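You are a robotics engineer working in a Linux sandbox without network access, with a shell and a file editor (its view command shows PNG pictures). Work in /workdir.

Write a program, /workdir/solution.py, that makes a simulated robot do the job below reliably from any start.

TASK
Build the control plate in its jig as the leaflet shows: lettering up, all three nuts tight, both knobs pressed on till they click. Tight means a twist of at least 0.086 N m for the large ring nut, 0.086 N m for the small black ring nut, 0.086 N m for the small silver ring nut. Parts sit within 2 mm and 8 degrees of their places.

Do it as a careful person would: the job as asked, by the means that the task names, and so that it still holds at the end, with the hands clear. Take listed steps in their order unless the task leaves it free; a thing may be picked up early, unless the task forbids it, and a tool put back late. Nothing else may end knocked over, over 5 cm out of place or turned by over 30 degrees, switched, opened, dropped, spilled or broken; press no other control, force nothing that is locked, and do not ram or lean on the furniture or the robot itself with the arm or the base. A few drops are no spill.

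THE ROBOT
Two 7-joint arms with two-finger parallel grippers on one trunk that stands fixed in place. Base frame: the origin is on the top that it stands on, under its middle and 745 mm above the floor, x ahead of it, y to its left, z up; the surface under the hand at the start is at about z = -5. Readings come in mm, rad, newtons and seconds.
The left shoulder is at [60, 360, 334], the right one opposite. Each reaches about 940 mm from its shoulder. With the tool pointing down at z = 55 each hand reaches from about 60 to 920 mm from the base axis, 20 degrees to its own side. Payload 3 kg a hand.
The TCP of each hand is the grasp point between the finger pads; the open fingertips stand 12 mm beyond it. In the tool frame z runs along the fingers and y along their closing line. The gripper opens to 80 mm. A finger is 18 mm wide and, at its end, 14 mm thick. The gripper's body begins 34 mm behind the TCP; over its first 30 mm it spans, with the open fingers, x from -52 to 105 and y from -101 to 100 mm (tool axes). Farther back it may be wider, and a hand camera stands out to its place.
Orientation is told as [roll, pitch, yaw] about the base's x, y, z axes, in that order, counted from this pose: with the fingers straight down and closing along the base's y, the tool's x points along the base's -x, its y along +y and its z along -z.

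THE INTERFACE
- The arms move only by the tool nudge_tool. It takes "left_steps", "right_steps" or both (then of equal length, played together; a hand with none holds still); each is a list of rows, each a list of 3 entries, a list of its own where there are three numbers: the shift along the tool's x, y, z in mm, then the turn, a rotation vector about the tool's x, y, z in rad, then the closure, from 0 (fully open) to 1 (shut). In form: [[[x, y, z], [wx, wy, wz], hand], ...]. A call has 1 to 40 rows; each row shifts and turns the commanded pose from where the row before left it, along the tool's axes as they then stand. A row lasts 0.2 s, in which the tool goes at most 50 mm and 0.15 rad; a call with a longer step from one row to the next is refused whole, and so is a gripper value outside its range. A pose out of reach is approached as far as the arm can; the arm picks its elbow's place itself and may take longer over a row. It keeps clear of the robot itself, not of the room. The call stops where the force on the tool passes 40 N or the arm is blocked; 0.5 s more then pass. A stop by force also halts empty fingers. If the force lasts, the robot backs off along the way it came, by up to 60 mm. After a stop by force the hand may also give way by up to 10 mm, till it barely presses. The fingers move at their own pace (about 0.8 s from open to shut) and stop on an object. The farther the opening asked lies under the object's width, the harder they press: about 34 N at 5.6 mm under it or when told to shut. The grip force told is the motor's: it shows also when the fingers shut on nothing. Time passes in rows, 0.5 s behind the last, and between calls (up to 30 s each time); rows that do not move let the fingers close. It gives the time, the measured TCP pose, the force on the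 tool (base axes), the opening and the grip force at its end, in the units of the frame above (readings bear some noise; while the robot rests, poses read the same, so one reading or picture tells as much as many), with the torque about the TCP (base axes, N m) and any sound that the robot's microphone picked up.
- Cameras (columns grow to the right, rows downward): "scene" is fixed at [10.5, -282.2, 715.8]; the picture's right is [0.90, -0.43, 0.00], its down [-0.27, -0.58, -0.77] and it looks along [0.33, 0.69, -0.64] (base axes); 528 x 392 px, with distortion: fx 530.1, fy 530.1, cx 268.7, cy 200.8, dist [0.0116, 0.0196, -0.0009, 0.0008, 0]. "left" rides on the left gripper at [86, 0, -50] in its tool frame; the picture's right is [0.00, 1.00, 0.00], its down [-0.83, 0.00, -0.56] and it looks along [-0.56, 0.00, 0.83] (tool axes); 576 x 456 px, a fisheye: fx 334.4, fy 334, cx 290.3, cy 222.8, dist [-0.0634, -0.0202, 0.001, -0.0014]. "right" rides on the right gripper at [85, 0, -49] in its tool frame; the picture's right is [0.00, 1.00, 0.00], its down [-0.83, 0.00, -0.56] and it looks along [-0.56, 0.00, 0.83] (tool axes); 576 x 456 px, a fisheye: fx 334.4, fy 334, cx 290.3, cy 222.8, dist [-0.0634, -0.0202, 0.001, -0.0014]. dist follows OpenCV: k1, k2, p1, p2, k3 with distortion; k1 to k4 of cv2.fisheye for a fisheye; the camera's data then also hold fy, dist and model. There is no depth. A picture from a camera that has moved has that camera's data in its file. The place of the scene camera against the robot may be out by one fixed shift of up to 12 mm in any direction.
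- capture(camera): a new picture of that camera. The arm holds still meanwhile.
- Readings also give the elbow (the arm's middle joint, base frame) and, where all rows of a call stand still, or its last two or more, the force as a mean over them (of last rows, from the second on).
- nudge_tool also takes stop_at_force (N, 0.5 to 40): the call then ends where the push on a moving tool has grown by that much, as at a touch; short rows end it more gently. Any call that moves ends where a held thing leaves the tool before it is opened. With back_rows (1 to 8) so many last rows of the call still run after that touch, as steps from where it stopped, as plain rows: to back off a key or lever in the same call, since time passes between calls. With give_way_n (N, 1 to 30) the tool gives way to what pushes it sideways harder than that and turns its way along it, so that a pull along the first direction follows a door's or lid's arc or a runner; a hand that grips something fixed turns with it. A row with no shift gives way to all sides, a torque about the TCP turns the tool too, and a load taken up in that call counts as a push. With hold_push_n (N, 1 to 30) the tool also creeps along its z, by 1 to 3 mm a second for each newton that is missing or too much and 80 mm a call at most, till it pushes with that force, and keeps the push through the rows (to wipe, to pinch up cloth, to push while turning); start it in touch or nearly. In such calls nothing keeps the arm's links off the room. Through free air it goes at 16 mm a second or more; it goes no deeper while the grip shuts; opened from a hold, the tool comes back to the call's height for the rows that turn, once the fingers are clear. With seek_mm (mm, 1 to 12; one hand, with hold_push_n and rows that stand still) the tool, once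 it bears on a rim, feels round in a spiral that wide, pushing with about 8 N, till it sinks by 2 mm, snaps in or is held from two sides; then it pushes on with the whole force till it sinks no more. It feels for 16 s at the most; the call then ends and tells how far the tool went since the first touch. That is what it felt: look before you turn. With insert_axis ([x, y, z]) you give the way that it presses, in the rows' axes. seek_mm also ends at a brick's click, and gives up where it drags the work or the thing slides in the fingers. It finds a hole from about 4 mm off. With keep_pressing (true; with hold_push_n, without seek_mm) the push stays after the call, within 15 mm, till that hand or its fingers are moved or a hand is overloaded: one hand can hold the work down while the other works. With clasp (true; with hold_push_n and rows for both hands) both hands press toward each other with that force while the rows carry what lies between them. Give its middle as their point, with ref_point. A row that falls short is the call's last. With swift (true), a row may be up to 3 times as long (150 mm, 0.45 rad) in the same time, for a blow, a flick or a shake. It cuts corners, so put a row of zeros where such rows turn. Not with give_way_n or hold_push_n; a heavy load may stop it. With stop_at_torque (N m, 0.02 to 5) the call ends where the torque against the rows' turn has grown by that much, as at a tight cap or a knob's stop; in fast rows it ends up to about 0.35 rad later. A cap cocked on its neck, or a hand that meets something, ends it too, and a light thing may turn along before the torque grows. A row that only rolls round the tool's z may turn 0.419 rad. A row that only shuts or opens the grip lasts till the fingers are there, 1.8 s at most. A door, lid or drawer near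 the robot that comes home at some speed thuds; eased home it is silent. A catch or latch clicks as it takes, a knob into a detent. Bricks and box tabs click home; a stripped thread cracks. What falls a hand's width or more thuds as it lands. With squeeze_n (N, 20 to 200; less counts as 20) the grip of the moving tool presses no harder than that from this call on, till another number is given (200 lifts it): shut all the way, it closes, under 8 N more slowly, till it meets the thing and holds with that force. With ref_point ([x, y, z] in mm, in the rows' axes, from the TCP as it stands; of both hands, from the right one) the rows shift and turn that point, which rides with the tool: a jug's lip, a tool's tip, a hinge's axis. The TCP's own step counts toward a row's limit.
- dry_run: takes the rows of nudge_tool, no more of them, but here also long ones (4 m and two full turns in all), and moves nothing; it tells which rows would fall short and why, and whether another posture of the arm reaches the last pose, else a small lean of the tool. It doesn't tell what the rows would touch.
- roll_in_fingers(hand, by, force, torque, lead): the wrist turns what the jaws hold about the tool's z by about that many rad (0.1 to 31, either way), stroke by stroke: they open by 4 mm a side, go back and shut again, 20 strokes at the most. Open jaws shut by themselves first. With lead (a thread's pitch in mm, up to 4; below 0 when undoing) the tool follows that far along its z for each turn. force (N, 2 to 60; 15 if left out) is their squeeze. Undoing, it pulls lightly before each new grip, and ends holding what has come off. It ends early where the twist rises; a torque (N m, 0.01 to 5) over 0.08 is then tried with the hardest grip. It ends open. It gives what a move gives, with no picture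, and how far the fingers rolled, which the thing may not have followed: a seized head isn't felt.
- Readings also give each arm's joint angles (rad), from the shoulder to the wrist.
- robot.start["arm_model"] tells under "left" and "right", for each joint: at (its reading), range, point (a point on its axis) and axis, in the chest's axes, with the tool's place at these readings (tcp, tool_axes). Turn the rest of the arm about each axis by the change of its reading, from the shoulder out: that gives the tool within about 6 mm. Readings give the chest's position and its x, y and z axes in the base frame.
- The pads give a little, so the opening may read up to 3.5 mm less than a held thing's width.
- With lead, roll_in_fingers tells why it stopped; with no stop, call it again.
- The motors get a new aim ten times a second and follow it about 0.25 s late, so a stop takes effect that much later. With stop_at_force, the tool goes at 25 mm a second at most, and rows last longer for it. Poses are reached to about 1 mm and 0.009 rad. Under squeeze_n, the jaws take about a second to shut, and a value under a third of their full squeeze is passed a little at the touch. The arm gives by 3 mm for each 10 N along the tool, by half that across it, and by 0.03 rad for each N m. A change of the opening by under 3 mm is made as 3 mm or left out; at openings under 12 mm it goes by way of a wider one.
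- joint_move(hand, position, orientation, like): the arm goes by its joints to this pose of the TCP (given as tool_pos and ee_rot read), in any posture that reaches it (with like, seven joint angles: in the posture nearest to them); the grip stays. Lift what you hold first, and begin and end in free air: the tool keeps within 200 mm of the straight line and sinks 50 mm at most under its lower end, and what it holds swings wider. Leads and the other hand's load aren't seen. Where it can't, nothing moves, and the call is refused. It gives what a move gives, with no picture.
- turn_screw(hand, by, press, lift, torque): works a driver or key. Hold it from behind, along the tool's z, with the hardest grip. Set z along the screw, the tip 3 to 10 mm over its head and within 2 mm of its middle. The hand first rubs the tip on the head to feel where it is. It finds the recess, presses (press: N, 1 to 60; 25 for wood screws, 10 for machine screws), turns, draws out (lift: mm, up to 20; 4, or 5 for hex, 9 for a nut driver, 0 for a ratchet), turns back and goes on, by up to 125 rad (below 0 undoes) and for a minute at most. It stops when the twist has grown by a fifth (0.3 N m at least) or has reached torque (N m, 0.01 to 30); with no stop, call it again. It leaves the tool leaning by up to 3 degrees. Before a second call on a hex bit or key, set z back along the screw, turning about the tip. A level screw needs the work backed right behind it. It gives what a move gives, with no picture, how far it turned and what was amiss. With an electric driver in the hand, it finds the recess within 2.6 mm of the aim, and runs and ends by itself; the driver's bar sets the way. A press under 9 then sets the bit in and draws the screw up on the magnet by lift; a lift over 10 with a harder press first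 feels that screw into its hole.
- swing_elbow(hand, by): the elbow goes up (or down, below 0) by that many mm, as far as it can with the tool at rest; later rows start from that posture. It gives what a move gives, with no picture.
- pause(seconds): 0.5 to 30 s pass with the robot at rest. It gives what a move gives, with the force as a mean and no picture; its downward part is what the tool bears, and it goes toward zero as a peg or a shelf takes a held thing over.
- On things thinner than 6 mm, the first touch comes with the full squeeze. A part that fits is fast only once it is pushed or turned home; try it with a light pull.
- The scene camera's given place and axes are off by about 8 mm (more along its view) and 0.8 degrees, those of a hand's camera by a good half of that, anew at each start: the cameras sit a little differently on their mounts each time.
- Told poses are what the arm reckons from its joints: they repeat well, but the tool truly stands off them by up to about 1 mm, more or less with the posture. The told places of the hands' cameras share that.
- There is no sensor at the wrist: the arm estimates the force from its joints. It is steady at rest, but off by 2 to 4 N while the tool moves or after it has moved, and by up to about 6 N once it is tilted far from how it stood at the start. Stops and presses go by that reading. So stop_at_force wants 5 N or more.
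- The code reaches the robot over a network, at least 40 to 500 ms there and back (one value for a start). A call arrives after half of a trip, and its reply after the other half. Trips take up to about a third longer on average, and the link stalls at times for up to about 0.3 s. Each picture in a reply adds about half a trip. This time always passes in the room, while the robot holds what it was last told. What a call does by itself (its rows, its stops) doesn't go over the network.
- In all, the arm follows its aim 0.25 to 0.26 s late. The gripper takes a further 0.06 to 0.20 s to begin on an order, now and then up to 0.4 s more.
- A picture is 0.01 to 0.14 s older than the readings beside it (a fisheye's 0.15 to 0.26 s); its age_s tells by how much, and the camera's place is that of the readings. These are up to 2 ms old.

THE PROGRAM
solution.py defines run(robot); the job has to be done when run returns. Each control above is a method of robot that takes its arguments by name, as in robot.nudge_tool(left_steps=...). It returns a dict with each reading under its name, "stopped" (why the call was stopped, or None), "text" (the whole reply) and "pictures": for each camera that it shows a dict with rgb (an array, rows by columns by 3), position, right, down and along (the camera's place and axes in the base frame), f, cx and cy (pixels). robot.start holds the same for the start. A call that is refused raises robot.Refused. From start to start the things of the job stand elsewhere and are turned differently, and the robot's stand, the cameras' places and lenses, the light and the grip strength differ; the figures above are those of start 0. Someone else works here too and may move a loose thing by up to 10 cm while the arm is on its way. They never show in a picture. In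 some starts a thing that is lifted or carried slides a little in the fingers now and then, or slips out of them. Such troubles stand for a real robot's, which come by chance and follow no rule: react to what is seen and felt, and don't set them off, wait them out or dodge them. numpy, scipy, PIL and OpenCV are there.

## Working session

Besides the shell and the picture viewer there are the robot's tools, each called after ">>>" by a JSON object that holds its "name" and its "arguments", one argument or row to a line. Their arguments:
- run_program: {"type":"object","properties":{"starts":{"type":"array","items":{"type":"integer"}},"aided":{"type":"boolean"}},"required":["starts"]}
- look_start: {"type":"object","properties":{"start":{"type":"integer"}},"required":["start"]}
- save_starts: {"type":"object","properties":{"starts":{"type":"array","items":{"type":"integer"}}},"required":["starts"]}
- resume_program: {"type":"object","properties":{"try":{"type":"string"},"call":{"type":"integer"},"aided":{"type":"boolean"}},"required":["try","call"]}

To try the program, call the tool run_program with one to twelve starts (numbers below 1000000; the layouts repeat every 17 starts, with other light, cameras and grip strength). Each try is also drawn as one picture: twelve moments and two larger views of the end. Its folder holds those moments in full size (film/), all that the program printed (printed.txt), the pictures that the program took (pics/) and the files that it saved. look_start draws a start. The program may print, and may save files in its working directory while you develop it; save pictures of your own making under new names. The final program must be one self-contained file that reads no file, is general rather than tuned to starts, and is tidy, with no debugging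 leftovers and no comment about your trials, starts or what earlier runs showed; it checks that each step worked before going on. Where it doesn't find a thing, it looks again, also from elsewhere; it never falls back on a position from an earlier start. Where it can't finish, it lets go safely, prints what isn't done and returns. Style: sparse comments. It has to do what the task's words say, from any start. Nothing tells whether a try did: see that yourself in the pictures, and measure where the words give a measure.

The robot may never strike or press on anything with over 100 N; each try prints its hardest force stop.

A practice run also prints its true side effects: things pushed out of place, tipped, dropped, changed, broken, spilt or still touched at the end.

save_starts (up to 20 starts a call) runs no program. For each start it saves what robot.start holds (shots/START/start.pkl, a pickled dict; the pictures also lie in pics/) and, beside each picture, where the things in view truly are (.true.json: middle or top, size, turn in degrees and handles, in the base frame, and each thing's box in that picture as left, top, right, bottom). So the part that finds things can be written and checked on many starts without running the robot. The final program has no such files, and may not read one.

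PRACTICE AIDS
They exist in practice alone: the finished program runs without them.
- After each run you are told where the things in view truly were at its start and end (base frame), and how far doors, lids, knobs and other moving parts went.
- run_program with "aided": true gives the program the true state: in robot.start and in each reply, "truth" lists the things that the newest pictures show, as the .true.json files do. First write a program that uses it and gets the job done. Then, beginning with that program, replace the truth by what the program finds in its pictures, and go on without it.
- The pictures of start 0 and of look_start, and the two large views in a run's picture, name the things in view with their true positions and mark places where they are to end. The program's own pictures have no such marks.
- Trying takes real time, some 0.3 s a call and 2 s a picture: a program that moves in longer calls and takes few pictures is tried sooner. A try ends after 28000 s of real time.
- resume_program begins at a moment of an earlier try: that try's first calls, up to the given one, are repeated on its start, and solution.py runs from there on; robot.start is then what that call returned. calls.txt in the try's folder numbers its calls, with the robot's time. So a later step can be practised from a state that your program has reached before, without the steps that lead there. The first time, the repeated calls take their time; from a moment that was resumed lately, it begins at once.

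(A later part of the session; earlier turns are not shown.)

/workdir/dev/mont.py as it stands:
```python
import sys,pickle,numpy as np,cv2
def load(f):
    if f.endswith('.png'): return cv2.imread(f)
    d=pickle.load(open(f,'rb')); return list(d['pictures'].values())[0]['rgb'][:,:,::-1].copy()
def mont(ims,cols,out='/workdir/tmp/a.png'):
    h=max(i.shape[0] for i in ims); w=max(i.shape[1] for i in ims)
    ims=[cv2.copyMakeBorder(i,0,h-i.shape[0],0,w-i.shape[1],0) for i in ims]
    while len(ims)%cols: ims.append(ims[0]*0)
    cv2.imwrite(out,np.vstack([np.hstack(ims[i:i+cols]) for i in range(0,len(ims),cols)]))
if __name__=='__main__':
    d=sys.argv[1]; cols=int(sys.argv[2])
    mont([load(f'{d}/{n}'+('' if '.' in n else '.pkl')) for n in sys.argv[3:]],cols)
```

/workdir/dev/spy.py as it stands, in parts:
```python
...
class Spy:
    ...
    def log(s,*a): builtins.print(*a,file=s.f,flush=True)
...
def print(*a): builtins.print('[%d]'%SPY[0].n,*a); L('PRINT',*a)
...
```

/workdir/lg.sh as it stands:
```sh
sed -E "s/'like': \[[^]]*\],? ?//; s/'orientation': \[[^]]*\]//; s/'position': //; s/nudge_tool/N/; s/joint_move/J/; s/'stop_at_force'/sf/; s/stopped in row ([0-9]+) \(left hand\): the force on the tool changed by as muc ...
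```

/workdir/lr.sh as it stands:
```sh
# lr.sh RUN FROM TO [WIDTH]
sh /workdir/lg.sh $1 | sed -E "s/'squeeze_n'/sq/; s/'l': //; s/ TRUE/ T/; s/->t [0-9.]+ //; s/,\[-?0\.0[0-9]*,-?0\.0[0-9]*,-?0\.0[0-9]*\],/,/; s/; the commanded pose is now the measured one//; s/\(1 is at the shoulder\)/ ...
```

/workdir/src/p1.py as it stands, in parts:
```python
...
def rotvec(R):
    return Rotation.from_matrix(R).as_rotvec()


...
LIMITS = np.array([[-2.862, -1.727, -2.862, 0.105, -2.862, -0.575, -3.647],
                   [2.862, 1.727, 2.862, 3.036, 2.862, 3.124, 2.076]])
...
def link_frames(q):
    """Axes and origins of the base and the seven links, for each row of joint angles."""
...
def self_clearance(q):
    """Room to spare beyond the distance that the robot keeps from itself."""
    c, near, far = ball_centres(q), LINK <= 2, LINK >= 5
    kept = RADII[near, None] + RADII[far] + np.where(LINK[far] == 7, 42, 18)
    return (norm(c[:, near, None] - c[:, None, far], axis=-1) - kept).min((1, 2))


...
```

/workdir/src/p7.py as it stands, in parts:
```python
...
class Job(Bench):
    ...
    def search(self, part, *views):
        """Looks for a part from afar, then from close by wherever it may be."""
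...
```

```bash
cd /workdir && cat > dev/nat.py <<'E'
exec(open('/workdir/dev/off.py').read())
D=[]
for f in sorted(glob.glob('runs/02[367]*/log.txt')):
    prev=None
    for l in open(f):
        m=re.search(r" q (\[[^]]*\])",l)
        if not m: continue
        q=np.array(eval(m.group(1)))
        if 'nudge_tool' in l and prev is not None and np.abs(q-prev).max()>0.05:
            n=int(re.search(r"'l': \((\d+)",l).group(1)); D.append((prev,q,n,f[5:16],l.split()[0]))
        prev=q
A=np.array([d[0] for d in D]);B=np.array([d[1] for d in D]); N=np.array([d[2] for d in D]); print(len(D))
def jac(q):
    R, P = link_frames(q)
    axes = np.stack([R[:, i + 1, :, 1] if i % 2 else -R[:, i + 1, :, 2] for i in range(7)], 1)
    return np.concatenate([np.cross(axes, P[:, 7:] - P[:, [0, 0, 0, 3, 5, 5, 7]]) / 300, axes], 2).transpose(0,2,1),R[:,7],P[:,7]
def sim(W,steps=15):
    q=A.copy(); _,Rb,Pb=jac(B)
    for k in list(range(steps,0,-1))+[1]:
        J,R,P=jac(q); e=np.c_[(Pb-P)/300,rotvec(Rb@R.transpose(0,2,1))]/k
        q=q+W*np.einsum('nij,nj->ni',np.linalg.pinv(J*W),e)
    return q
lim=np.minimum(np.minimum(B-LIMITS[0],LIMITS[1]-B).min(1),np.minimum(A-LIMITS[0],LIMITS[1]-A).min(1))>0.03
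if __name__=='__main__':
    q=sim(np.ones(7)); e=np.abs(q-B).max(1); print(np.percentile(e[lim],[50,75,90,97,99]),np.percentile(e[~lim],[50,75,90,97]))
    for i in np.argsort(-e*lim)[:25]: print(D[i][2:],A[i],B[i],(B-q)[i].round(2),self_clearance(np.array([q[i],B[i]])).round())
E
python3 dev/nat.py
```

```text
1344
[0.005 0.01  0.045 0.122 0.179] [0.05  0.136 0.336 0.569]
(12, '023_start12', '48') [ 1.44  0.7  -1.13  2.94  1.71  0.47  0.21] [-0.52  0.17  0.55  2.76  2.3  -0.36 -0.76] [-2.35 -0.48  2.07 -0.31  0.93 -0.85 -1.26] [ 7. 52.]
(9, '027_start17', '66') [ 1.44  0.46 -1.08  2.96  1.66  0.22  0.01] [-0.34  0.14  0.49  2.77  2.28 -0.32 -0.9 ] [-2.28 -0.29  2.08 -0.3   1.01 -0.59 -1.25] [ 4. 63.]
(16, '027_start22', '269') [ 0.16  0.15 -0.26  2.81  2.11 -0.36 -0.54] [ 0.76  0.54 -0.73  2.8   2.06  0.   -0.28] [ 0.59  0.2  -0.46 -0.23  1.12  0.33 -0.97] [47. 61.]
(9, '027_start22', '163') [ 0.49  0.52 -0.65  2.6   2.55 -0.18  0.58] [ 0.81  0.66 -0.73  2.59  2.51 -0.22  1.17] [-0.02 -0.03  0.09  0.04 -0.28 -0.    0.33] [97. 98.]
(29, '023_start5/', '378') [-1.56  0.12  1.34  2.86  2.7  -0.28  1.64] [-0.87  0.16  0.71  2.88  2.52 -0.17  1.89] [ 0.14 -0.   -0.2  -0.04  0.19  0.   -0.25] [-3. -3.]
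(12, '027_start24', '142') [-0.49  0.24  0.3   2.8   2.6  -0.14  0.39] [-1.21  0.12  0.94  2.8   2.8  -0.29  0.1 ] [-0.2   0.02  0.24  0.01 -0.11 -0.    0.15] [42. 30.]
(4, '027_start26', '479') [-0.3   0.16  0.81  2.7   2.76 -0.32  0.56] [-0.6   0.15  1.11  2.7   2.74 -0.36  0.59] [-0.2   0.03  0.24  0.01 -0.13 -0.01  0.16] [66. 56.]
(17, '027_start25', '271') [ 0.36  0.24  0.58  2.83  2.26 -0.17  1.86] [ 0.7   0.3   0.21  2.77  2.43 -0.09  1.67] [-0.07  0.02  0.01 -0.04  0.18 -0.02 -0.23] [41. 41.]
(11, '027_start26', '209') [-2.26 -0.28  2.21  2.78 -2.26 -0.29  0.91] [-2.64 -0.23  2.7   2.7  -2.74 -0.25 -0.72] [ 0.12 -0.01 -0.17  0.02  0.16 -0.   -0.2 ] [77. 77.]
(5, '027_start18', '139') [ 1.03  0.17 -0.85  2.74 -2.72 -0.31 -0.16] [ 1.36  0.14 -1.16  2.74 -2.79 -0.37 -0.08] [ 0.16  0.03 -0.2   0.01  0.11 -0.01 -0.13] [48. 40.]
(16, '027_start17', '533') [-1.08  0.73  0.95  2.56 -2.55 -0.22 -2.26] [-1.03  0.94  0.79  2.52 -2.48 -0.09 -2.51] [-0.02  0.01 -0.02  0.03  0.15  0.01 -0.19] [114. 114.]
(6, '027_start26', '212') [-2.64 -0.23  2.7   2.7  -2.74 -0.25 -0.72] [-2.37 -0.19  2.42  2.71 -2.71 -0.31 -0.74] [ 0.15 -0.01 -0.18  0.01  0.12 -0.01 -0.15] [79. 73.]
(15, '027_start22', '101') [ 0.13  0.15 -0.37  2.84 -2.83 -0.17 -0.44] [-0.03  0.19 -0.3   2.86 -2.64 -0.11 -0.71] [ 0.01 -0.01 -0.07  0.02  0.13  0.   -0.18] [25. 25.]
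(15, '027_start24', '151') [-2.51  0.34  1.61  2.89  2.22 -0.43  0.76] [-2.24  0.14  1.41  2.98  2.33 -0.2   0.74] [ 0.1  -0.02 -0.14 -0.03  0.13  0.01 -0.17] [-18. -14.]
(12, '026_start30', '44') [ 0.25  0.32 -0.23  2.66  2.65 -0.21 -1.01] [ 0.22  0.29 -0.04  2.64  2.58 -0.3  -0.78] [-0.11 -0.01  0.14  0.02 -0.14 -0.01  0.17] [52. 52.]
(5, '027_start17', '336') [ 0.18  0.26 -0.36  2.65 -2.76 -0.26 -0.72] [ 0.42  0.22 -0.62  2.67 -2.72 -0.32 -0.76] [ 0.13  0.01 -0.17  0.01  0.12 -0.01 -0.14] [90. 90.]
(11, '027_start17', '426') [-2.16 -0.37  2.05  2.8  -2.   -0.37  0.63] [-2.55 -0.28  2.51  2.7  -2.5  -0.27 -1.02] [ 0.1  -0.01 -0.13  0.02  0.14 -0.01 -0.17] [86. 86.]
(13, '023_start5/', '358') [-0.74  0.17  1.6   2.85  2.62 -0.34  1.23] [ 0.47  0.18  0.55  2.93  2.16 -0.11  1.85] [-0.02  0.02 -0.01 -0.04  0.13 -0.02 -0.17] [36. 36.]
(2, '027_start24', '154') [-2.24  0.14  1.41  2.98  2.33 -0.2   0.74] [-2.25  0.12  1.36  2.94  2.52 -0.21  0.49] [ 0.1  -0.02 -0.14 -0.03  0.12  0.01 -0.16] [-19. -15.]
(6, '027_start17', '380') [-1.04  0.53  1.23  2.84  1.76 -0.5  -2.49] [-1.08  0.42  1.27  2.79  2.04 -0.45 -2.77] [ 0.09 -0.12 -0.09 -0.03  0.16  0.11 -0.14] [60. 64.]
(11, '027_start25', '284') [-0.56  0.16  0.78  2.71  2.79 -0.34  0.76] [-0.9   0.14  0.94  2.74  2.79 -0.35  0.63] [-0.13  0.02  0.16  0.01 -0.07 -0.    0.09] [57. 50.]
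(6, '027_start21', '389') [ 0.13  0.25 -0.34  2.68 -2.77 -0.23 -0.7 ] [ 0.38  0.2  -0.6   2.7  -2.75 -0.3  -0.71] [ 0.12  0.01 -0.15  0.01  0.1  -0.01 -0.13] [79. 79.]
(38, '027_start21', '32') [-2.57 -0.6   1.93  2.75  1.46  0.41 -0.42] [-2.65 -0.88  2.05  2.66  1.74  0.6  -0.56] [ 0.12 -0.14 -0.09  0.01  0.04  0.15  0.03] [103. 102.]
(6, '027_start25', '312') [-1.36  0.54  1.37  2.98  1.63 -0.54 -3.13] [-1.46  0.43  1.5   2.93  1.92 -0.47 -3.4 ] [ 0.04 -0.15 -0.02 -0.03  0.14  0.13 -0.11] [16. 16.]
(5, '023_start12', '121') [ 0.62  0.21 -0.74  2.7  -2.68 -0.31 -0.57] [ 0.88  0.18 -0.99  2.71 -2.73 -0.37 -0.52] [ 0.12  0.02 -0.15  0.01  0.09 -0.01 -0.11] [66. 59.]
```

```bash
cd /workdir && sh lr.sh 027_start24 76 96 330; echo ...; sh lr.sh 027_start24 97 157 330 | grep -v "^[0-9]* N {sf: 15,[^s]*$" | head -40
```

```text
76 dry {(9,[-55.6,-57.9,-52.3],1.0)} would fall short: row 1 (row 1: joint 4 at its end ; short by 4.0 mm and 0.0 rad; another posture of the arm reaches the last pose)
77 dry {(15,[-76.5,-79.4,-52.1],1.0)} would fall short: row 1,2,3,4,5 (row 1: joint 4 at its end ; short by 11.0 mm and 0.0 rad; another posture of the arm reaches the last pose)
78 dry {(13,[-76.5,-79.4,-52.1],1.0)} would fall short: row 1,2,3 (row 1: joint 4 at its end ; short by 9.0 mm and 0.0 rad; another posture of the arm reaches the last pose)
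79 dry {(11,[-76.5,-79.4,-52.1],1.0)} would fall short: row 1 (row 1: joint 4 at its end ; short by 11.0 mm and 0.0 rad; another posture of the arm reaches the last pose)
80 dry {(12,[-76.5,-79.4,-52.1],1.0)} would fall short: row 1 (row 1: joint 4 at its end ; short by 4.0 mm and 0.0 rad; another posture of the arm reaches the last pose)
81 dry {(5,[-0.1,-0.3,-52.7],1.0)} would fall short: row 1,2,3,4,5 (row 1: joint 4 at its end ; short by 11.0 mm and 0.0 rad; another posture of the arm reaches the last pose)
82 N {sq: 25,(2,[0,0,0],[0,0,0],1.0)} p [223.9,534.5,61.1] [-0.007,-0.004,1.619] F [-0.9,1.6,0.3] T -0.03 w 12.5 20.4 q [-1.98,-0.66,1.74,3.03,1.61,0.64,-0.19]
84 N {sf: 15,(4,[0.1,-12.3,0.1],1.0)} p [233.8,534.3,61.9] [0.002,-0.003,1.622] F [0.7,2.6,1.2] T 0.13 w 12.5 20.2 q [-1.98,-0.66,1.74,3.01,1.58,0.65,-0.15]
86 N {sf: 15,(5,[-0.5,-2.5,16.1],1.0)} p [236.5,534.7,45.8] [-0.005,0.002,1.621] F [-1.7,1.6,1.7] T 0.33 w 12.5 20.5 q [-2.1,-0.68,1.87,2.98,1.67,0.65,-0.22]
87 N {sf: 7,(38,[0.0,0.2,45.0],1.0)} p [236.6,534.6,34.0] [-0.005,0.002,1.621] F [0.7,2.0,2.3] T 0.07 w 12.5 20.1 q [-2.16,-0.72,1.96,2.95,1.74,0.67,-0.26] TOUCH 13
88 N {sq: 200,(2,[0,0,0],[0,0,0],0.68)} p [236.6,534.6,33.9] [-0.005,0.002,1.621] F [0.5,2.2,1.8] T 0.08 w 25.5 0.1 q [-2.16,-0.72,1.96,2.95,1.74,0.67,-0.26]
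90 N {sf: 15,(8,[0.0,0.0,-30.0],0.68)} p [236.6,534.1,62.9] [-0.005,0.004,1.621] F [-0.2,2.2,0.0] T -0.11 w 25.5 0.1 q [-1.98,-0.65,1.73,3.01,1.57,0.65,-0.14]
   ## PRINT Trying again: a straight move is out of reach.
91 dry {(4,[0.1,-0.2,-34.3],0.68)} would fall short: row 2,3 (row 2: joint 4 at its end ; short by 9.0 mm and 0.0 rad; another posture of the arm reaches the last pose)
92 dry {(4,[0.1,-0.2,-34.3],0.68)} would fall short: row 2,3,4 (row 2: joint 4 at its end ; short by 4.0 mm and 0.0 rad; another posture of the arm reaches the last pose)
93 dry {(4,[0.1,-0.2,-34.3],0.68)} would fall short: row 3,4 (row 3: joint 4 at its end ; short by 6.0 mm and 0.0 rad; another posture of the arm reaches the last pose)
94 dry {(4,[0.1,-0.2,-34.3],0.68)} would fall short: row 3,4 (row 3: joint 4 at its end ; short by 10.0 mm and 0.0 rad; another posture of the arm reaches the last pose)
95 dry {(5,[-9.9,-11.4,-34.3],0.68)} would fall short: row 2,3 (row 2: joint 4 at its end ; short by 9.0 mm and 0.0 rad; another posture of the arm reaches the last pose)
96 dry {(4,[-9.9,-11.4,-34.3],0.68)} would fall short: row 2 (row 2: joint 4 at its end ; short by 4.0 mm and 0.0 rad; another posture of the arm reaches the last pose)
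...
102 N {sq: 200,(2,[0,0,0],[0,0,0],0.0)} p [247.3,544.7,98.3] [-0.005,0.003,1.621] F [-1.0,1.5,2.5] T 0.01 w 79.8 0.1 q [-1.8,-0.72,1.47,3.02,1.35,0.74,-0.01]
103 J {[272.933,555.577,158.269],} p [273.1,556.0,157.8] [0.0,0.35,0.522] F [1.1,2.4,0.5] T 0.26 w 79.8 0.0 q [-1.49,-0.37,0.85,2.82,0.26,0.94,-0.39]
105 N {sq: 200,(2,[0,0,0],[0,0,0],0.25)} p [273.2,555.9,157.7] [0.0,0.349,0.524] F [1.3,2.5,0.4] T 0.25 w 59.7 0.1 q [-1.49,-0.37,0.85,2.82,0.26,0.94,-0.39]
106 J {[362.429,561.903,105.664],} p [362.7,561.5,105.7] [-0.085,-0.334,0.002] F [1.6,0.6,0.7] T 0.12 w 59.7 0.0 q [-1.67,-0.01,1.18,2.82,1.3,0.25,-1.76]
107 J {[246.053,532.904,118.663],} p [245.4,533.1,118.9] [0.0,-0.15,0.002] F [0.4,-0.3,2.1] T -0.04 w 59.7 0.0 q [-2.36,0.33,1.73,2.78,2.44,-0.38,-3.13]
   ## seen toggle switch c108 0.68 [237.1 533.8   6.4] yaw 92.5 tilt 0.1 T [237.0,534.0,33.0] y-87.0 t0 [7.0,59.0]
   ## PLAN toggle switch cost 5.2 w 16.5 [ 0.  0. 28.] (237 534 34 y3 l-0) (251 438 44 y-177 l-0) True [-52.   0.  10.] tilt 0
109 N {sq: 200,(2,[0,0,0],[0,0,0],0.63)} p [246.0,532.8,118.7] [0.0,-0.15,0.002] F [1.9,0.1,3.2] T -0.03 w 29.9 0.0 q [-2.35,0.33,1.73,2.78,2.44,-0.38,-3.12]
110 J {[237.118,533.69,97.746],} p [237.1,534.0,97.8] [0.003,-0.002,0.045] F [1.1,1.9,3.8] T 0.17 w 29.9 0.2 q [-1.92,0.37,1.38,2.76,2.24,-0.47,-2.81]
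   ## seen toggle switch c113 0.68 [236.  533.4   7.1] yaw 93.4 tilt 0.1 T [237.0,534.0,33.0] y-87.0 t0 [7.0,59.0]
115 N {sf: 7,(37,[1.1,-0.5,44.2],0.63)} p [236.8,533.7,34.7] [0.002,0.0,0.054] F [1.9,2.1,0.4] T 0.2 w 29.9 0.1 q [-1.23,0.32,0.75,2.87,1.68,-0.22,-2.14]
116 N {sq: 25,(2,[0,0,0],[0,0,0],1.0)} p [236.8,533.8,34.8] [0.002,0.0,0.054] F [1.9,2.1,0.6] T 0.2 w 16.5 20.3 q [-1.23,0.32,0.75,2.87,1.68,-0.22,-2.14]
   ## in hand toggle switch [0.1,-0.1,-0.5,-0.0,0.0,-0.0] [np.float64(0.45),np.float64(0.49),np.float64(0.7),np.float64(0.48)] T [251.0,439.0,58.0] y92.0 t0 [32.0,84.0]
   ## jig [-0.4,0.4,0.2,0.0,0.0,-0.1] 0.94
139 N {sf: 6,(15,[-0.1,0.0,16.9],1.0)} p [250.7,438.0,44.8] [0.0,0.0,-3.096] F [1.5,1.1,1.1] T 0.27 w 16.5 20.4 q [-0.49,0.24,0.3,2.8,2.6,-0.14,0.39] TOUCH 14
   ## put toggle switch [0.1,-0.1,0.6,-0.1,0.1,0.2]
140 N {sq: 200,(2,[0,0,0],[0,0,0],0.63)} p [250.7,438.0,44.8] [0.0,0.0,-3.096] F [1.5,1.1,1.3] T 0.29 w 29.3 0.0 q [-0.49,0.24,0.3,2.8,2.6,-0.14,0.39]
   ## jig [0.2,0.4,0.4,0.0,-0.0,-0.1] 0.95
   ## over_seat toggle switch score 0.59 proud 0.3
   ## seen toggle switch c143 0.59 [251.6 437.2  16.4] yaw -89.3 tilt 0.8 T [252.0,438.0,43.0] y92.0 t0 [17.0,69.0]
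   ## BUILT toggle switch T [252.0,438.0,43.0] y92.0 t0 [17.0,69.0]
   ## PLAN blue pot cost 14.6 w 7.8 [ 0.  0. 38.] (122 508 30 y-135 l0) (254 386 54 y63 l0) True [ 0.  0. 10.] tilt 0
147 N {sq: 200,(2,[0,0,0],[0,0,0],0.74)} p [250.7,438.2,97.8] [0.0,0.0,-3.096] F [2.9,0.1,0.9] T -0.07 w 20.3 0.0 q [-1.37,0.09,1.08,2.79,2.88,-0.32,0.0]
148 J {[215.248,493.276,104.616],} p [215.2,493.6,104.4] [-0.028,-0.042,-2.943] F [2.5,0.8,0.5] T 0.09 w 20.3 0.1 q [-1.95,0.18,1.48,2.82,2.57,-0.39,0.27]
149 J {[141.718,554.239,97.732],} p [141.6,554.3,97.4] [0.0,0.0,-2.363] F [2.2,1.2,2.9] T 0.17 w 20.3 0.0 q [-2.51,0.34,1.61,2.89,2.22,-0.43,0.76]
151 N {sf: 15,(15,[-46.1,19.3,33.0],0.74)} p [128.4,521.1,72.6] [-0.005,0.005,-2.367] F [1.0,-0.1,1.0] T 0.12 w 20.3 0.0 q [-2.24,0.14,1.41,2.98,2.33,-0.2,0.74] stops so far: 1 stopped in row 14 (left hand): the arm was blocked (arm near the robot's body)
   ## PRINT Trying again: a straight move was stopped.
   ## PLAN blue pot cost 14.6 w 7.8 [ 0.  0. 38.] (122 508 30 y-135 l0) (254 386 54 y63 l0) True [ 0.  0. 10.] tilt 0
154 N {sf: 15,(2,[0.0,-0.0,-5.1],0.74)} p [129.2,520.6,77.8] [-0.007,0.005,-2.366] F [2.4,0.8,1.4] T 0.1 w 20.3 0.0 q [-2.25,0.12,1.36,2.94,2.52,-0.21,0.49] stops so far: 1
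156 N {sf: 15,(10,[27.7,-12.0,-20.0],0.74)} p [139.7,547.8,98.2] [-0.005,0.003,-2.368] F [2.2,2.4,1.5] T 0.11 w 20.3 0.0 q [-2.46,0.16,1.49,2.84,2.6,-0.33,0.31] the left forearm leant on something,up to 23 N stops so far: 1
   ## PRINT Trying again: the arm finds no way to [142. 554.  98.].
   ## PLAN blue pot None
   ## PRINT Stopped: the hand cannot get at the blue pot. Not fitted: blue pot,green pot,plate,large nut,black nut,silver nut,black knob,cream knob.
   ## PRINT real 430 s
```

```bash
cd /workdir && ls && wc -l src/*.py && cat src/p1.py
```

```text
__pycache__
b.sh
d.sh
dev
lg.sh
lr.sh
pics
r.sh
runs
shots
solution.py
src
start0
tmp
  273 src/p1.py
  212 src/p2.py
  176 src/p3.py
  190 src/p4.py
  194 src/p5.py
  164 src/p6.py
  371 src/p7.py
 1580 total
"""Builds the control plate in its jig with the left arm and its hand camera. Units: mm, rad, N."""
from collections import namedtuple
from contextlib import suppress
from copy import copy
from itertools import chain, islice, product
from operator import itemgetter

import cv2
import numpy as np
from scipy import ndimage
from scipy.spatial.transform import Rotation

PI = np.pi
norm = np.linalg.norm
first, second = itemgetter(0), itemgetter(1)


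class Trouble(Exception):
    """A step did not work."""


class Lost(Trouble):
    """A step did not work, and trying again will not help."""


class OutOfReach(Trouble):
    """The arm cannot make a planned move."""


# ---------------------------------------------------------------- geometry

def rot(vector):
    return Rotation.from_rotvec(vector).as_matrix()


def rotvec(R):
    return Rotation.from_matrix(R).as_rotvec()


def rz(a):
    c, s, o = np.cos(a), np.sin(a), np.zeros(np.shape(a))
    return np.stack([c, -s, o, s, c, o, o, o, o + 1], -1).reshape(o.shape + (3, 3))


def ry(a):
    c, s, o = np.cos(a), np.sin(a), np.zeros(np.shape(a))
    return np.stack([c, o, s, o, o + 1, o, -s, o, c], -1).reshape(o.shape + (3, 3))


def wrap(a, period=2 * PI):
    return (a + period / 2) % period - period / 2


def unit(v):
    return v / (norm(v, axis=-1, keepdims=True) + 1e-12)


def grid(*axes):
    return np.stack(np.meshgrid(*axes, indexing="ij"), -1).reshape(-1, len(axes)).astype(float)


def downward(yaw, lean=0.0):
    """Tool axes with the fingers down; a lean above 0 raises the camera's side."""
    return rz(yaw) @ ry(lean) @ np.diag([-1.0, 1.0, -1.0])


class Pose:
    def __init__(self, p=(0, 0, 0), R=None):
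        self.p = np.array(p, float)
        self.R = np.eye(3) if R is None else R

    def __call__(self, points):
        return np.asarray(points, float) @ self.R.T + self.p

    def __matmul__(self, other):
        return Pose(self(other.p), self.R @ other.R)

    @property
    def inv(self):
        return Pose(-self.p @ self.R, self.R.T)

    @property
    def yaw(self):
        return np.arctan2(self.R[1, 0], self.R[0, 0])

    @property
    def tilt(self):
        return np.arccos(np.clip(self.R[2, 2], -1, 1))

    def moved(self, shift, turn=(0, 0, 0)):
        return Pose(self.p + shift, rot(turn) @ self.R)

    def toward(self, other, share):
        return self.moved(share * (other.p - self.p), share * rotvec(other.R @ self.R.T))

    def raised(self, height):
        return self.moved([0, 0, height])


# ---------------------------------------------------------------- the arm's shape and postures

SHOULDER = np.array([60.0, 360.0, 334.0])
UPPER_ARM, FOREARM, WRIST = np.array([[82.5, 0, 316], [-82.5, 0, 384], [-88, 0, 207]])
LIMITS = np.array([[-2.862, -1.727, -2.862, 0.105, -2.862, -0.575, -3.647],
                   [2.862, 1.727, 2.862, 3.036, 2.862, 3.124, 2.076]])
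# Balls that cover the links: link, centre in the link's frame, radius.
BALLS = np.array([
    [0, 0, 0, -290, 74], [0, -60, 0, -284, 90], [0, 0, 0, -220, 62],
    [1, 0, 65, 0, 64], [1, 0, 50, -50, 58], [1, 0, 15, -110, 57], [1, 0, 0, -170, 57],
    [2, 0, -65, 0, 64], [2, 0, 0, 0, 60], [2, 0, -50, 50, 58], [2, 0, -15, 110, 57], [2, 0, 0, 170, 57],
    [3, -82, 0, -90, 58], [3, 0, -60, 0, 66], [4, 0, 60, 0, 66], [4, -82, 0, 90, 58],
    [5, 0, 0, -220, 58], [5, 0, -50, -170, 48], [5, 0, -85, -110, 32], [5, 0, -90, -60, 36], [5, 0, -76, 0, 63],
    [6, 0, 0, 0, 54], [6, -88, 0, -42, 52], [6, -88, 0, 15, 48],
    [7, 0, 0, -130, 47], [7, 0, 58, -125, 32], [7, -34, 0, -56, 22], [7, 91, 0, -60, 21], [7, 55, 0, -75, 15],
    *[[7, 0, y, z, 31] for y in (-72, -36, 0, 36, 72) for z in (-60, -90)]], float)
LINK, RADII = BALLS[:, 0].astype(int), BALLS[:, 4]
# Straight moves may come a little nearer to the robot itself than joint moves.
JOINT_SPARE, NUDGE_SPARE = 1.0, -4.0


def link_frames(q):
    """Axes and origins of the base and the seven links, for each row of joint angles."""
    R = [np.tile(np.eye(3), (len(q), 1, 1))]
    for i in range(7):
        R.append(R[-1] @ (ry(q[:, i]) if i % 2 else rz(-q[:, i])))
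    shoulder = np.tile(SHOULDER, (len(q), 1))
    elbow = shoulder + R[3] @ UPPER_ARM
    wrist = elbow + R[4] @ FOREARM
    tcp = wrist + R[6] @ WRIST
    return np.stack(R, 1), np.stack([shoulder] * 3 + [elbow] * 2 + [wrist] * 2 + [tcp], 1)


def tool_at(q):
    R, P = link_frames(q[None])
    return Pose(P[0, 7], R[0, 7])


def postures(pose, samples=120):
    """All joint angles that reach a tool pose, sampled along the last joint."""
    q7 = np.linspace(*LIMITS[:, 6], samples)
    R6 = pose.R @ rz(q7)
    v = SHOULDER - pose.p + R6 @ WRIST
    a, b = norm(UPPER_ARM), norm(FOREARM)
    found = []
    with np.errstate(invalid="ignore"):
        q4 = np.arccos(((v ** 2).sum(1) - a * a - b * b) / (2 * a * b)) + np.arccos(UPPER_ARM @ FOREARM / a / b)
        v4 = -ry(-q4) @ UPPER_ARM - FOREARM
        v6 = np.einsum("nij,ni->nj", R6, v)
        for side in (1, -1):
            q6 = wrap(side * np.arccos(v4[:, 2] / np.hypot(v6[:, 0], v6[:, 2])) - np.arctan2(v6[:, 0], v6[:, 2]))
            v5 = np.einsum("nij,nj->ni", ry(q6), v6)
            q5 = wrap(np.arctan2(v5[:, 1], v5[:, 0]) - np.arctan2(v4[:, 1], v4[:, 0]))
            R3 = R6 @ (ry(q4) @ rz(-q5) @ ry(q6)).transpose(0, 2, 1)
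            for s in (1, -1):
                found.append(np.stack([-np.arctan2(s * R3[:, 1, 2], s * R3[:, 0, 2]), s * np.arccos(R3[:, 2, 2]),
                                       -np.arctan2(s * R3[:, 2, 1], -s * R3[:, 2, 0]), q4, q5, q6, q7], 1))
    q = np.vstack(found)
    return q[((q > LIMITS[0]) & (q < LIMITS[1])).all(1)]


def ball_centres(q):
    R, P = link_frames(q)
    return P[:, LINK] + np.einsum("nkij,kj->nki", R[:, LINK], BALLS[:, 1:4])


def self_clearance(q):
    """Room to spare beyond the distance that the robot keeps from itself."""
    c, near, far = ball_centres(q), LINK <= 2, LINK >= 5
    kept = RADII[near, None] + RADII[far] + np.where(LINK[far] == 7, 42, 18)
    return (norm(c[:, near, None] - c[:, None, far], axis=-1) - kept).min((1, 2))


def dexterity(q):
    R, P = link_frames(q)
    axes = np.stack([R[:, i + 1, :, 1 if i % 2 else 2] for i in range(7)], 1)
    levers = P[:, 7:] - P[:, [0, 0, 0, 3, 5, 5, 7]]
    return np.linalg.svd(np.concatenate([np.cross(axes, levers) / 300, axes], 2), compute_uv=False)[:, -1]


def hand_points(opening):
    """Points on the fingers and a little outside the gripper's body and its fittings, in the tool frame."""
    profile = [(0, 12), (7, 12), (14, 12), (0, 3), (15, 3), (0, -6), (16, -6), (8, -16), (22, -16), (27, -26)]
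    fingers = [(x, s * (opening / 2 + y), z) for x in (-9, 0, 9) for s in (-1, 1) for y, z in profile]
    span = np.linspace(-104, 104, 15)
    return np.vstack([fingers, grid([-22, 0, 22], span, [-31]), grid([-34, 34], span, [-62, -95]),
                      grid([-55, -38], [-18, 0, 18], [-34, -54, -74]), grid([72, 90, 107], [-15, 0, 15], [-37, -64])])


class Room:
    """Boxes that the arm keeps clear of, and the height above which the hand travels."""

    def __init__(self):
        self.boxes, self.ceiling = {}, 270.0
        self.add("mast", Pose([0, 0, 0], ry(-0.18)), [-30, -35, 0], [30, 35, 1000])
        self.add("mast foot", Pose(), [-70, -60, -20], [70, 60, 110])

    def add(self, name, pose, low, high):
        low, high = np.array(low, float), np.array(high, float)
        self.boxes[name] = (pose((low + high) / 2), pose.R, (high - low) / 2)

    def place(self, part, pose):
        corners = part.shape.corners
        for piece, points in (("body", corners[corners[:, 2] < 25]), ("stem", corners[corners[:, 2] >= 25])):
            self.boxes.pop((part.name, piece), None)
            if pose is not None and len(points):
                self.add((part.name, piece), pose, points.min(0) * [1, 1, 0], points.max(0))

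    def distance(self, points, far=50.0):
        """How far each point is from the nearest box, up to far."""
        least, flat = np.full(points.shape[:-1], far), points.reshape(-1, 3)
        low, high = flat.min(0) - far, flat.max(0) + far
        centres, axes, halves = map(np.array, zip(*self.boxes.values()))
        reach = (np.abs(axes) * halves[:, None]).sum(2)
        for i in np.flatnonzero(((centres + reach > low) & (centres - reach < high)).all(1)):
            d = np.abs((points - centres[i]) @ axes[i]) - halves[i]
            least = np.minimum(least, norm(np.maximum(d, 0), axis=-1) + np.minimum(d.max(-1), 0))
        return least

    def clear(self, points, poses, margin):
        """Whether points of the tool stay clear on the straight way through the poses."""
        places = [pose(points) for pose in poses]
        swept = [np.linspace(a, b, 2 + int(norm(b[0] - a[0]) / 9))[1:] for a, b in zip(places, places[1:])]
        return all(self.distance(p, margin + 1.0).min() >= margin for p in places[:1] + swept)

    def arm_clearance(self, q):
        links = (LINK >= 3) & (RADII > 31)
        return (self.distance(ball_centres(q)[:, links], 120.0) - RADII[links]).min(1)

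    def strain(self, q, spare):
        """How awkward each posture is: near joint limits, itself, the room or a singularity."""
        def lack(value, enough):
            return np.maximum(0, 1 - value / enough) ** 2
        slack = np.minimum(q - LIMITS[0], LIMITS[1] - q)
        elbow = link_frames(q)[1][:, 3] - SHOULDER
        own, free = self_clearance(q), self.arm_clearance(q)
        return (2 * lack(slack, np.array([.5, .4, .5, .25, .5, .4, .6])).sum(1) + 4 * lack(slack, 0.06).sum(1)
                + 4 * lack(own, 40) + lack(own, 4) + 6 * lack(free, 45) + 3 * lack(dexterity(q), 0.3)
                + (elbow[:, 1] / 300) ** 2 + ((326 - elbow[:, 2]) / 300) ** 2
                + np.where((own < spare) | (free < 8), np.inf, 0))

    def effort(self, pose, spare=NUDGE_SPARE):
        q = postures(pose)
        return self.strain(q, spare).min() if len(q) else np.inf

    def ways_out(self, pose, points):
        """Ways of two straight legs from a pose up to where a joint move may begin or end."""
        rise = max(0, self.ceiling + 24 - pose(points)[:, 2].min())
        margin = min(0, self.distance(pose(points)).min() - 0.1)
        outward = unit((pose.p - SHOULDER) * [1, 1, 0])
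        for shift in (0, 15, 30, -25, 50, -50, 80, 110):
            gate = pose.raised(rise).moved(shift * outward)
            if self.clear(points, [gate], 13) and self.effort(gate, 5) < np.inf:
                for knee in (pose.raised(rise * share) for share in (1, 0.5, 0.2, 0.05)):
                    if self.clear(points, [pose, knee, gate], margin) and self.effort(knee) < np.inf:
                        yield knee, gate

    def low_ways(self, start, end, points):
        """Ways between two poses in short legs that stay just above the work, each with a cost for its detour."""
        swing = rotvec(end.R @ start.R.T)
        outward = unit(((start.p + end.p) / 2 - SHOULDER) * [1, 1, 0])
        turns = [swing] + [swing - 2 * PI * unit(swing)] * bool(abs(swing[2]) > 1.2 and abs(unit(swing)[2]) > 0.99)
        for bow, (early, late), turn in product((0, 40, -40, 90), ((0, 1), (0.45, 1), (0.3, 0.7)), turns):
            t = np.linspace(0, 1, 101)
            p = start.p + np.outer(t, end.p - start.p) * [1, 1, 0] + np.outer(np.sin(PI * t), bow * outward)
            share = np.clip((t - early) / (late - early), 0, 1)
            run = np.r_[0, np.cumsum(np.hypot(norm(np.diff(p, axis=0), axis=1) / 50, np.diff(share) * norm(turn) / 0.5))]
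            stops = np.searchsorted(run, np.linspace(0, run[-1], 2 + int(run[-1])))
            poses = [Pose(p[i], rot(turn * share[i]) @ start.R) for i in stops]
            rises = [next((rise for rise in range(0, 120, 7) if self.clear(points, [a.raised(rise), b.raised(rise)], 9)), None)
                     for a, b in zip(poses, poses[1:])]
            if None not in rises:
                rises = np.maximum.accumulate(rises + [end.p[2] - start.p[2]])
                yield abs(bow) / 60 + early + 0.3 * norm(turn), [pose.raised(rise) for pose, rise in zip(poses, rises)]
```

```bash
cd /workdir && cat src/p2.py
```

```text
# ---------------------------------------------------------------- moving

NOTHING = np.zeros((0, 3))


def rows_between(start, goal, closure, step, turn=0.13):
    w = rotvec(start.R.T @ goal.R)
    n = int(np.clip(np.ceil(max(norm(goal.p - start.p) / step, norm(w) / turn)), 1, 40))
    return [[((goal.p - start.p) / n @ start.R @ rot(w * i / n)).tolist(), (w / n).tolist(), closure]
            for i in range(n)]


def told_pose(reply, hand):
    return Pose(reply[hand + "_tool_pos"], Rotation.from_euler("xyz", reply[hand + "_ee_rot"]).as_matrix() @ downward(0))


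class Arm:
    def __init__(self, robot, room):
        self.robot, self.room = robot, room
        self.closure = float(np.clip(1 - robot.start["left_opening"] / 80, 0, 1))
        self.load = NOTHING
        self.sounds = ""
        self.note(robot.start)

    def note(self, reply, goal=None):
        """Takes over the readings. Rows add to the commanded pose, so that is tracked as the aim."""
        self.pose = told_pose(reply, "left")
        self.q = np.array(reply["left_joint angles"])
        self.opening = reply["left_opening"]
        self.sounds += str(reply.get("heard") or "")
        self.aim = self.pose
        if goal is not None and not reply["stopped"] and norm(goal.p - self.pose.p) < 2:
            self.aim = goal.toward(self.pose, 0.4)
        return reply

    @property
    def points(self):
        return np.vstack([hand_points(self.opening), self.load])

    def nudge(self, rows, goal=None, **options):
        return self.note(self.robot.nudge_tool(left_steps=rows, **options), goal)

    def still(self, count=1):
        return [[[0, 0, 0], [0, 0, 0], self.closure]] * count

    def jaws(self, opening, squeeze=200):
        self.closure = float(1 - opening / 80)
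        self.nudge(self.still(2), self.aim, squeeze_n=squeeze)

    def reaches(self, *goals):
        rows = [row for a, b in zip((self.aim, *goals), goals) for row in rows_between(a, b, self.closure, 12)]
        return "fall short" not in self.robot.dry_run(left_steps=rows[:40])["text"]

    def line(self, goal, tolerance=1.5, guard=15):
        """Goes straight through free air."""
        if max(norm(goal.p - self.aim.p), 80 * norm(rotvec(goal.R @ self.aim.R.T))) < tolerance:
            return
        if not self.reaches(goal):
            self.steer(goal)
        elif self.nudge(rows_between(self.aim, goal, self.closure, 4), goal, stop_at_force=guard)["stopped"]:
            raise Trouble("a straight move was stopped")

    def steer(self, goal):
        """Goes straight by small joint moves, where the posture that the arm would pick itself does not reach."""
        need = [JOINT_SPARE, 8, min(3, self.margins(self.q[None], True)[0, 2] - 0.5)]
        for last in self.ranked([goal], 3)[0][:12]:
            path, count = [self.q], 1 + int(max(np.abs(last - self.q).max() / 0.2, norm(goal.p - self.aim.p) / 15))
            for share in np.linspace(0, 1, count + 1)[1:]:
                options = np.vstack([postures(self.aim.toward(goal, share)), last])
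                path.append(options[self.gap(options, self.q + share * (last - self.q)).argmin()])
            swept = np.linspace(path[:-1], path[1:], 5).reshape(-1, 7)
            if np.abs(np.diff(path, axis=0)).max() < 0.5 and (self.margins(swept, True) >= need).all():
                if all(self.joint_move(q, 0) for q in path[1:]):
                    return
        raise OutOfReach("a straight move is out of reach")

    def feel(self, goal, force=7):
        """Creeps toward a pose; tells whether something was touched."""
        return bool(self.nudge(rows_between(self.aim, goal, self.closure, 1.2), goal, stop_at_force=force)["stopped"])

    def ranked(self, poses, stay=0.06, spare=JOINT_SPARE):
        """Postures for the first pose from which the later ones follow smoothly, the best first, and their costs."""
        later = cost = None
        for i, pose in reversed(list(enumerate(poses))):
            q = postures(pose)
            if not len(q):
                return q, np.array([np.inf])
            onward = 0 if later is None else (cost + self.gap(q[:, None], later)).min(1)
            later, cost = q, self.room.strain(q, NUDGE_SPARE if i else spare) / min(len(poses), 5) + onward
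        cost = cost + stay * ((later - self.q) ** 2).sum(1)
        return later[np.argsort(cost)[:np.isfinite(cost).sum()]], np.sort(cost)

    @staticmethod
    def gap(a, b):
        return ((a - b) ** 2 * [1, 4, 1, 4, 4, 4, 4]).sum(-1)

    def margins(self, q, low=False):
        """For each posture, the room to spare at the robot itself, round the arm and round the hand."""
        R, P = link_frames(q)
        points = self.points @ R[:, 7].transpose(0, 2, 1) + P[:, 7:]
        hand = np.minimum(self.room.distance(points, 25.0), np.inf if low else points[..., 2] - self.room.ceiling)
        return np.stack([self_clearance(q), self.room.arm_clearance(q), hand.min(1)], 1)

    def route(self, goal, rng, detour):
        """Joint waypoints to a posture, each leg straight and clear; None if there are none."""
        need = np.clip(self.margins(np.array([self.q, goal])).min(0) - [1, 2, 1], [-8, 0, 8], [6, 20, 16])

        def clear(a, b):
            q = np.linspace(a, b, 3 + int(np.abs(a - b).max() / 0.04))
            return (self.margins(q[2::5]) >= need).all() and (self.margins(q) >= need).all()

        if not detour and clear(self.q, goal):
            return [goal]
        vias = self.q + rng.uniform(0, 1, (400, 1)) * (goal - self.q)
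        vias += rng.normal(size=vias.shape) * rng.uniform(0.05, 0.6, (400, 1)) * [1, .6, 1, .6, 1, .6, 1]
        for end, height in product((self.q, goal), (30, 70)):
            q = postures(tool_at(end).raised(height))
            vias = np.vstack([vias, q[np.argsort(self.gap(q, end))[:1]]])
        vias = np.clip(vias, LIMITS[0] + 0.03, LIMITS[1] - 0.03)
        vias = vias[(self.margins(vias) >= need + 3).all(1)]
        vias = vias[np.argsort(norm(vias - self.q, axis=1) + norm(vias - goal, axis=1))][:70]
        heads, tails = [], []
        for via in vias:
            out, home = clear(self.q, via), clear(via, goal)
            if out and home:
                return [via, goal]
            heads += [via] * bool(out)
            tails += [via] * bool(home)
        return next(([a, b, goal] for a in heads[:8] for b in tails[:8] if clear(a, b)), None)

    def travel(self, *poses):
        """Goes round all obstacles to the first pose, in a posture that suits the later ones too."""
        rng, tried = np.random.default_rng(0), []
        for q in self.ranked(poses)[0]:
            if any(np.abs(q - other).max() < 0.3 for other in tried) or len(tried) > 5:
                continue
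            tried.append(q)
            for detour in (False, True):
                route = self.route(q, rng, detour)
                if route is None:
                    break
                if all(self.joint_move(via) for via in route):
                    return
        raise OutOfReach("the arm finds no way to %s" % poses[0].p.round())

    def joint_move(self, q, splits=3):
        goal = tool_at(q)
        try:
            reply = self.robot.joint_move(hand="left", position=goal.p.tolist(), like=q.tolist(),
                                          orientation=Rotation.from_matrix(goal.R @ downward(0)).as_euler("xyz").tolist())
        except self.robot.Refused:
            # With a load the robot refuses ways that tilt the tool much, but takes them in halves.
            return splits > 0 and self.joint_move((self.q + q) / 2, splits - 1) and self.joint_move(q, splits - 1)
        stopped = self.note(reply, goal)["stopped"]
        if (stopped and "robot's body" not in stopped) or (len(self.load) and self.opening < 2):
            raise Trouble("the arm was stopped or lost its load")
        return not stopped

    def leave(self):
        """Rises to the height of travel."""
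        if (self.margins(self.q[None]) < [JOINT_SPARE, -np.inf, 14]).any():
            up = [self.aim.raised(max(0, self.room.ceiling + 24 - self.aim(self.points)[:, 2].min()))]
            for pose in next((way for way in self.room.ways_out(self.aim, self.points) if self.reaches(*way)), up):
                self.line(pose)

    def visit(self, pose, *later, opening=None):
        """Comes down to a pose from above the work, in a posture that suits the later poses too."""
        self.leave()
        if opening is not None and abs(opening - self.opening) > 3:
            self.jaws(opening)
        for knee, gate in self.room.ways_out(pose, self.points):
            self.travel(gate, knee, pose, *later)
            self.line(knee)
            return self.line(pose)
        raise OutOfReach("there is no room above %s" % pose.p.round())

    def shift(self, pose, *later, opening):
        """Like visit, but goes straight where the pose is near and the posture suits."""
        poses = [pose, *later]
        steps = [Pose(pose.p, rot(t * rotvec(pose.R @ self.aim.R.T)) @ self.aim.R) for t in np.linspace(0, 1, 4)]
        near = norm((pose.p - self.aim.p)[:2]) < 8 and self.room.clear(hand_points(opening), steps, 1)
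        if near and self.ranked(steps + poses, 1, NUDGE_SPARE)[1][0] < self.ranked(steps[-1:] * 4 + poses, 0, NUDGE_SPARE)[1][0] + 12:
            with suppress(OutOfReach):
                self.line(steps[0])
                self.jaws(opening)
                return self.line(pose)
        return self.visit(*poses, opening=opening)

    def low_way(self, start, later, points, stay):
        """The low way from a pose to the later ones that suits the arm best; empty if there is none."""
        options = ((cost + self.ranked(way + later, stay, NUDGE_SPARE)[1][0], way)
                   for cost, way in self.room.low_ways(start, later[0], points))
        return min(islice((o for o in options if o[0] < np.inf), 6), key=first, default=(0, []))[1]

    def bring(self, pose, *later):
        """Carries the load low and slowly, steering the elbow; goes over the top where that cannot be done."""
        way = self.low_way(self.aim, [pose, *later], self.points, 3)
        with suppress(OutOfReach):
            for i, stop in enumerate(way):
                planned, options = self.ranked(way[i:] + [pose, *later], 3, NUDGE_SPARE)[0][0], postures(stop)
                natural = options[norm(options - self.q, axis=1).argmin()]
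                steer = 0.2 < np.abs(planned - natural).max() < 1.2 and (
                    self.margins(np.linspace(self.q, planned, 12), True) >= [JOINT_SPARE, 8, 7]).all()
                if not (steer and self.joint_move(planned, 0)):
                    if self.room.arm_clearance(natural[None])[0] < 8:
                        raise OutOfReach("the elbow has no room")
                    self.line(stop)
            if way:
                return self.line(pose)
        return self.visit(pose, *later)
```

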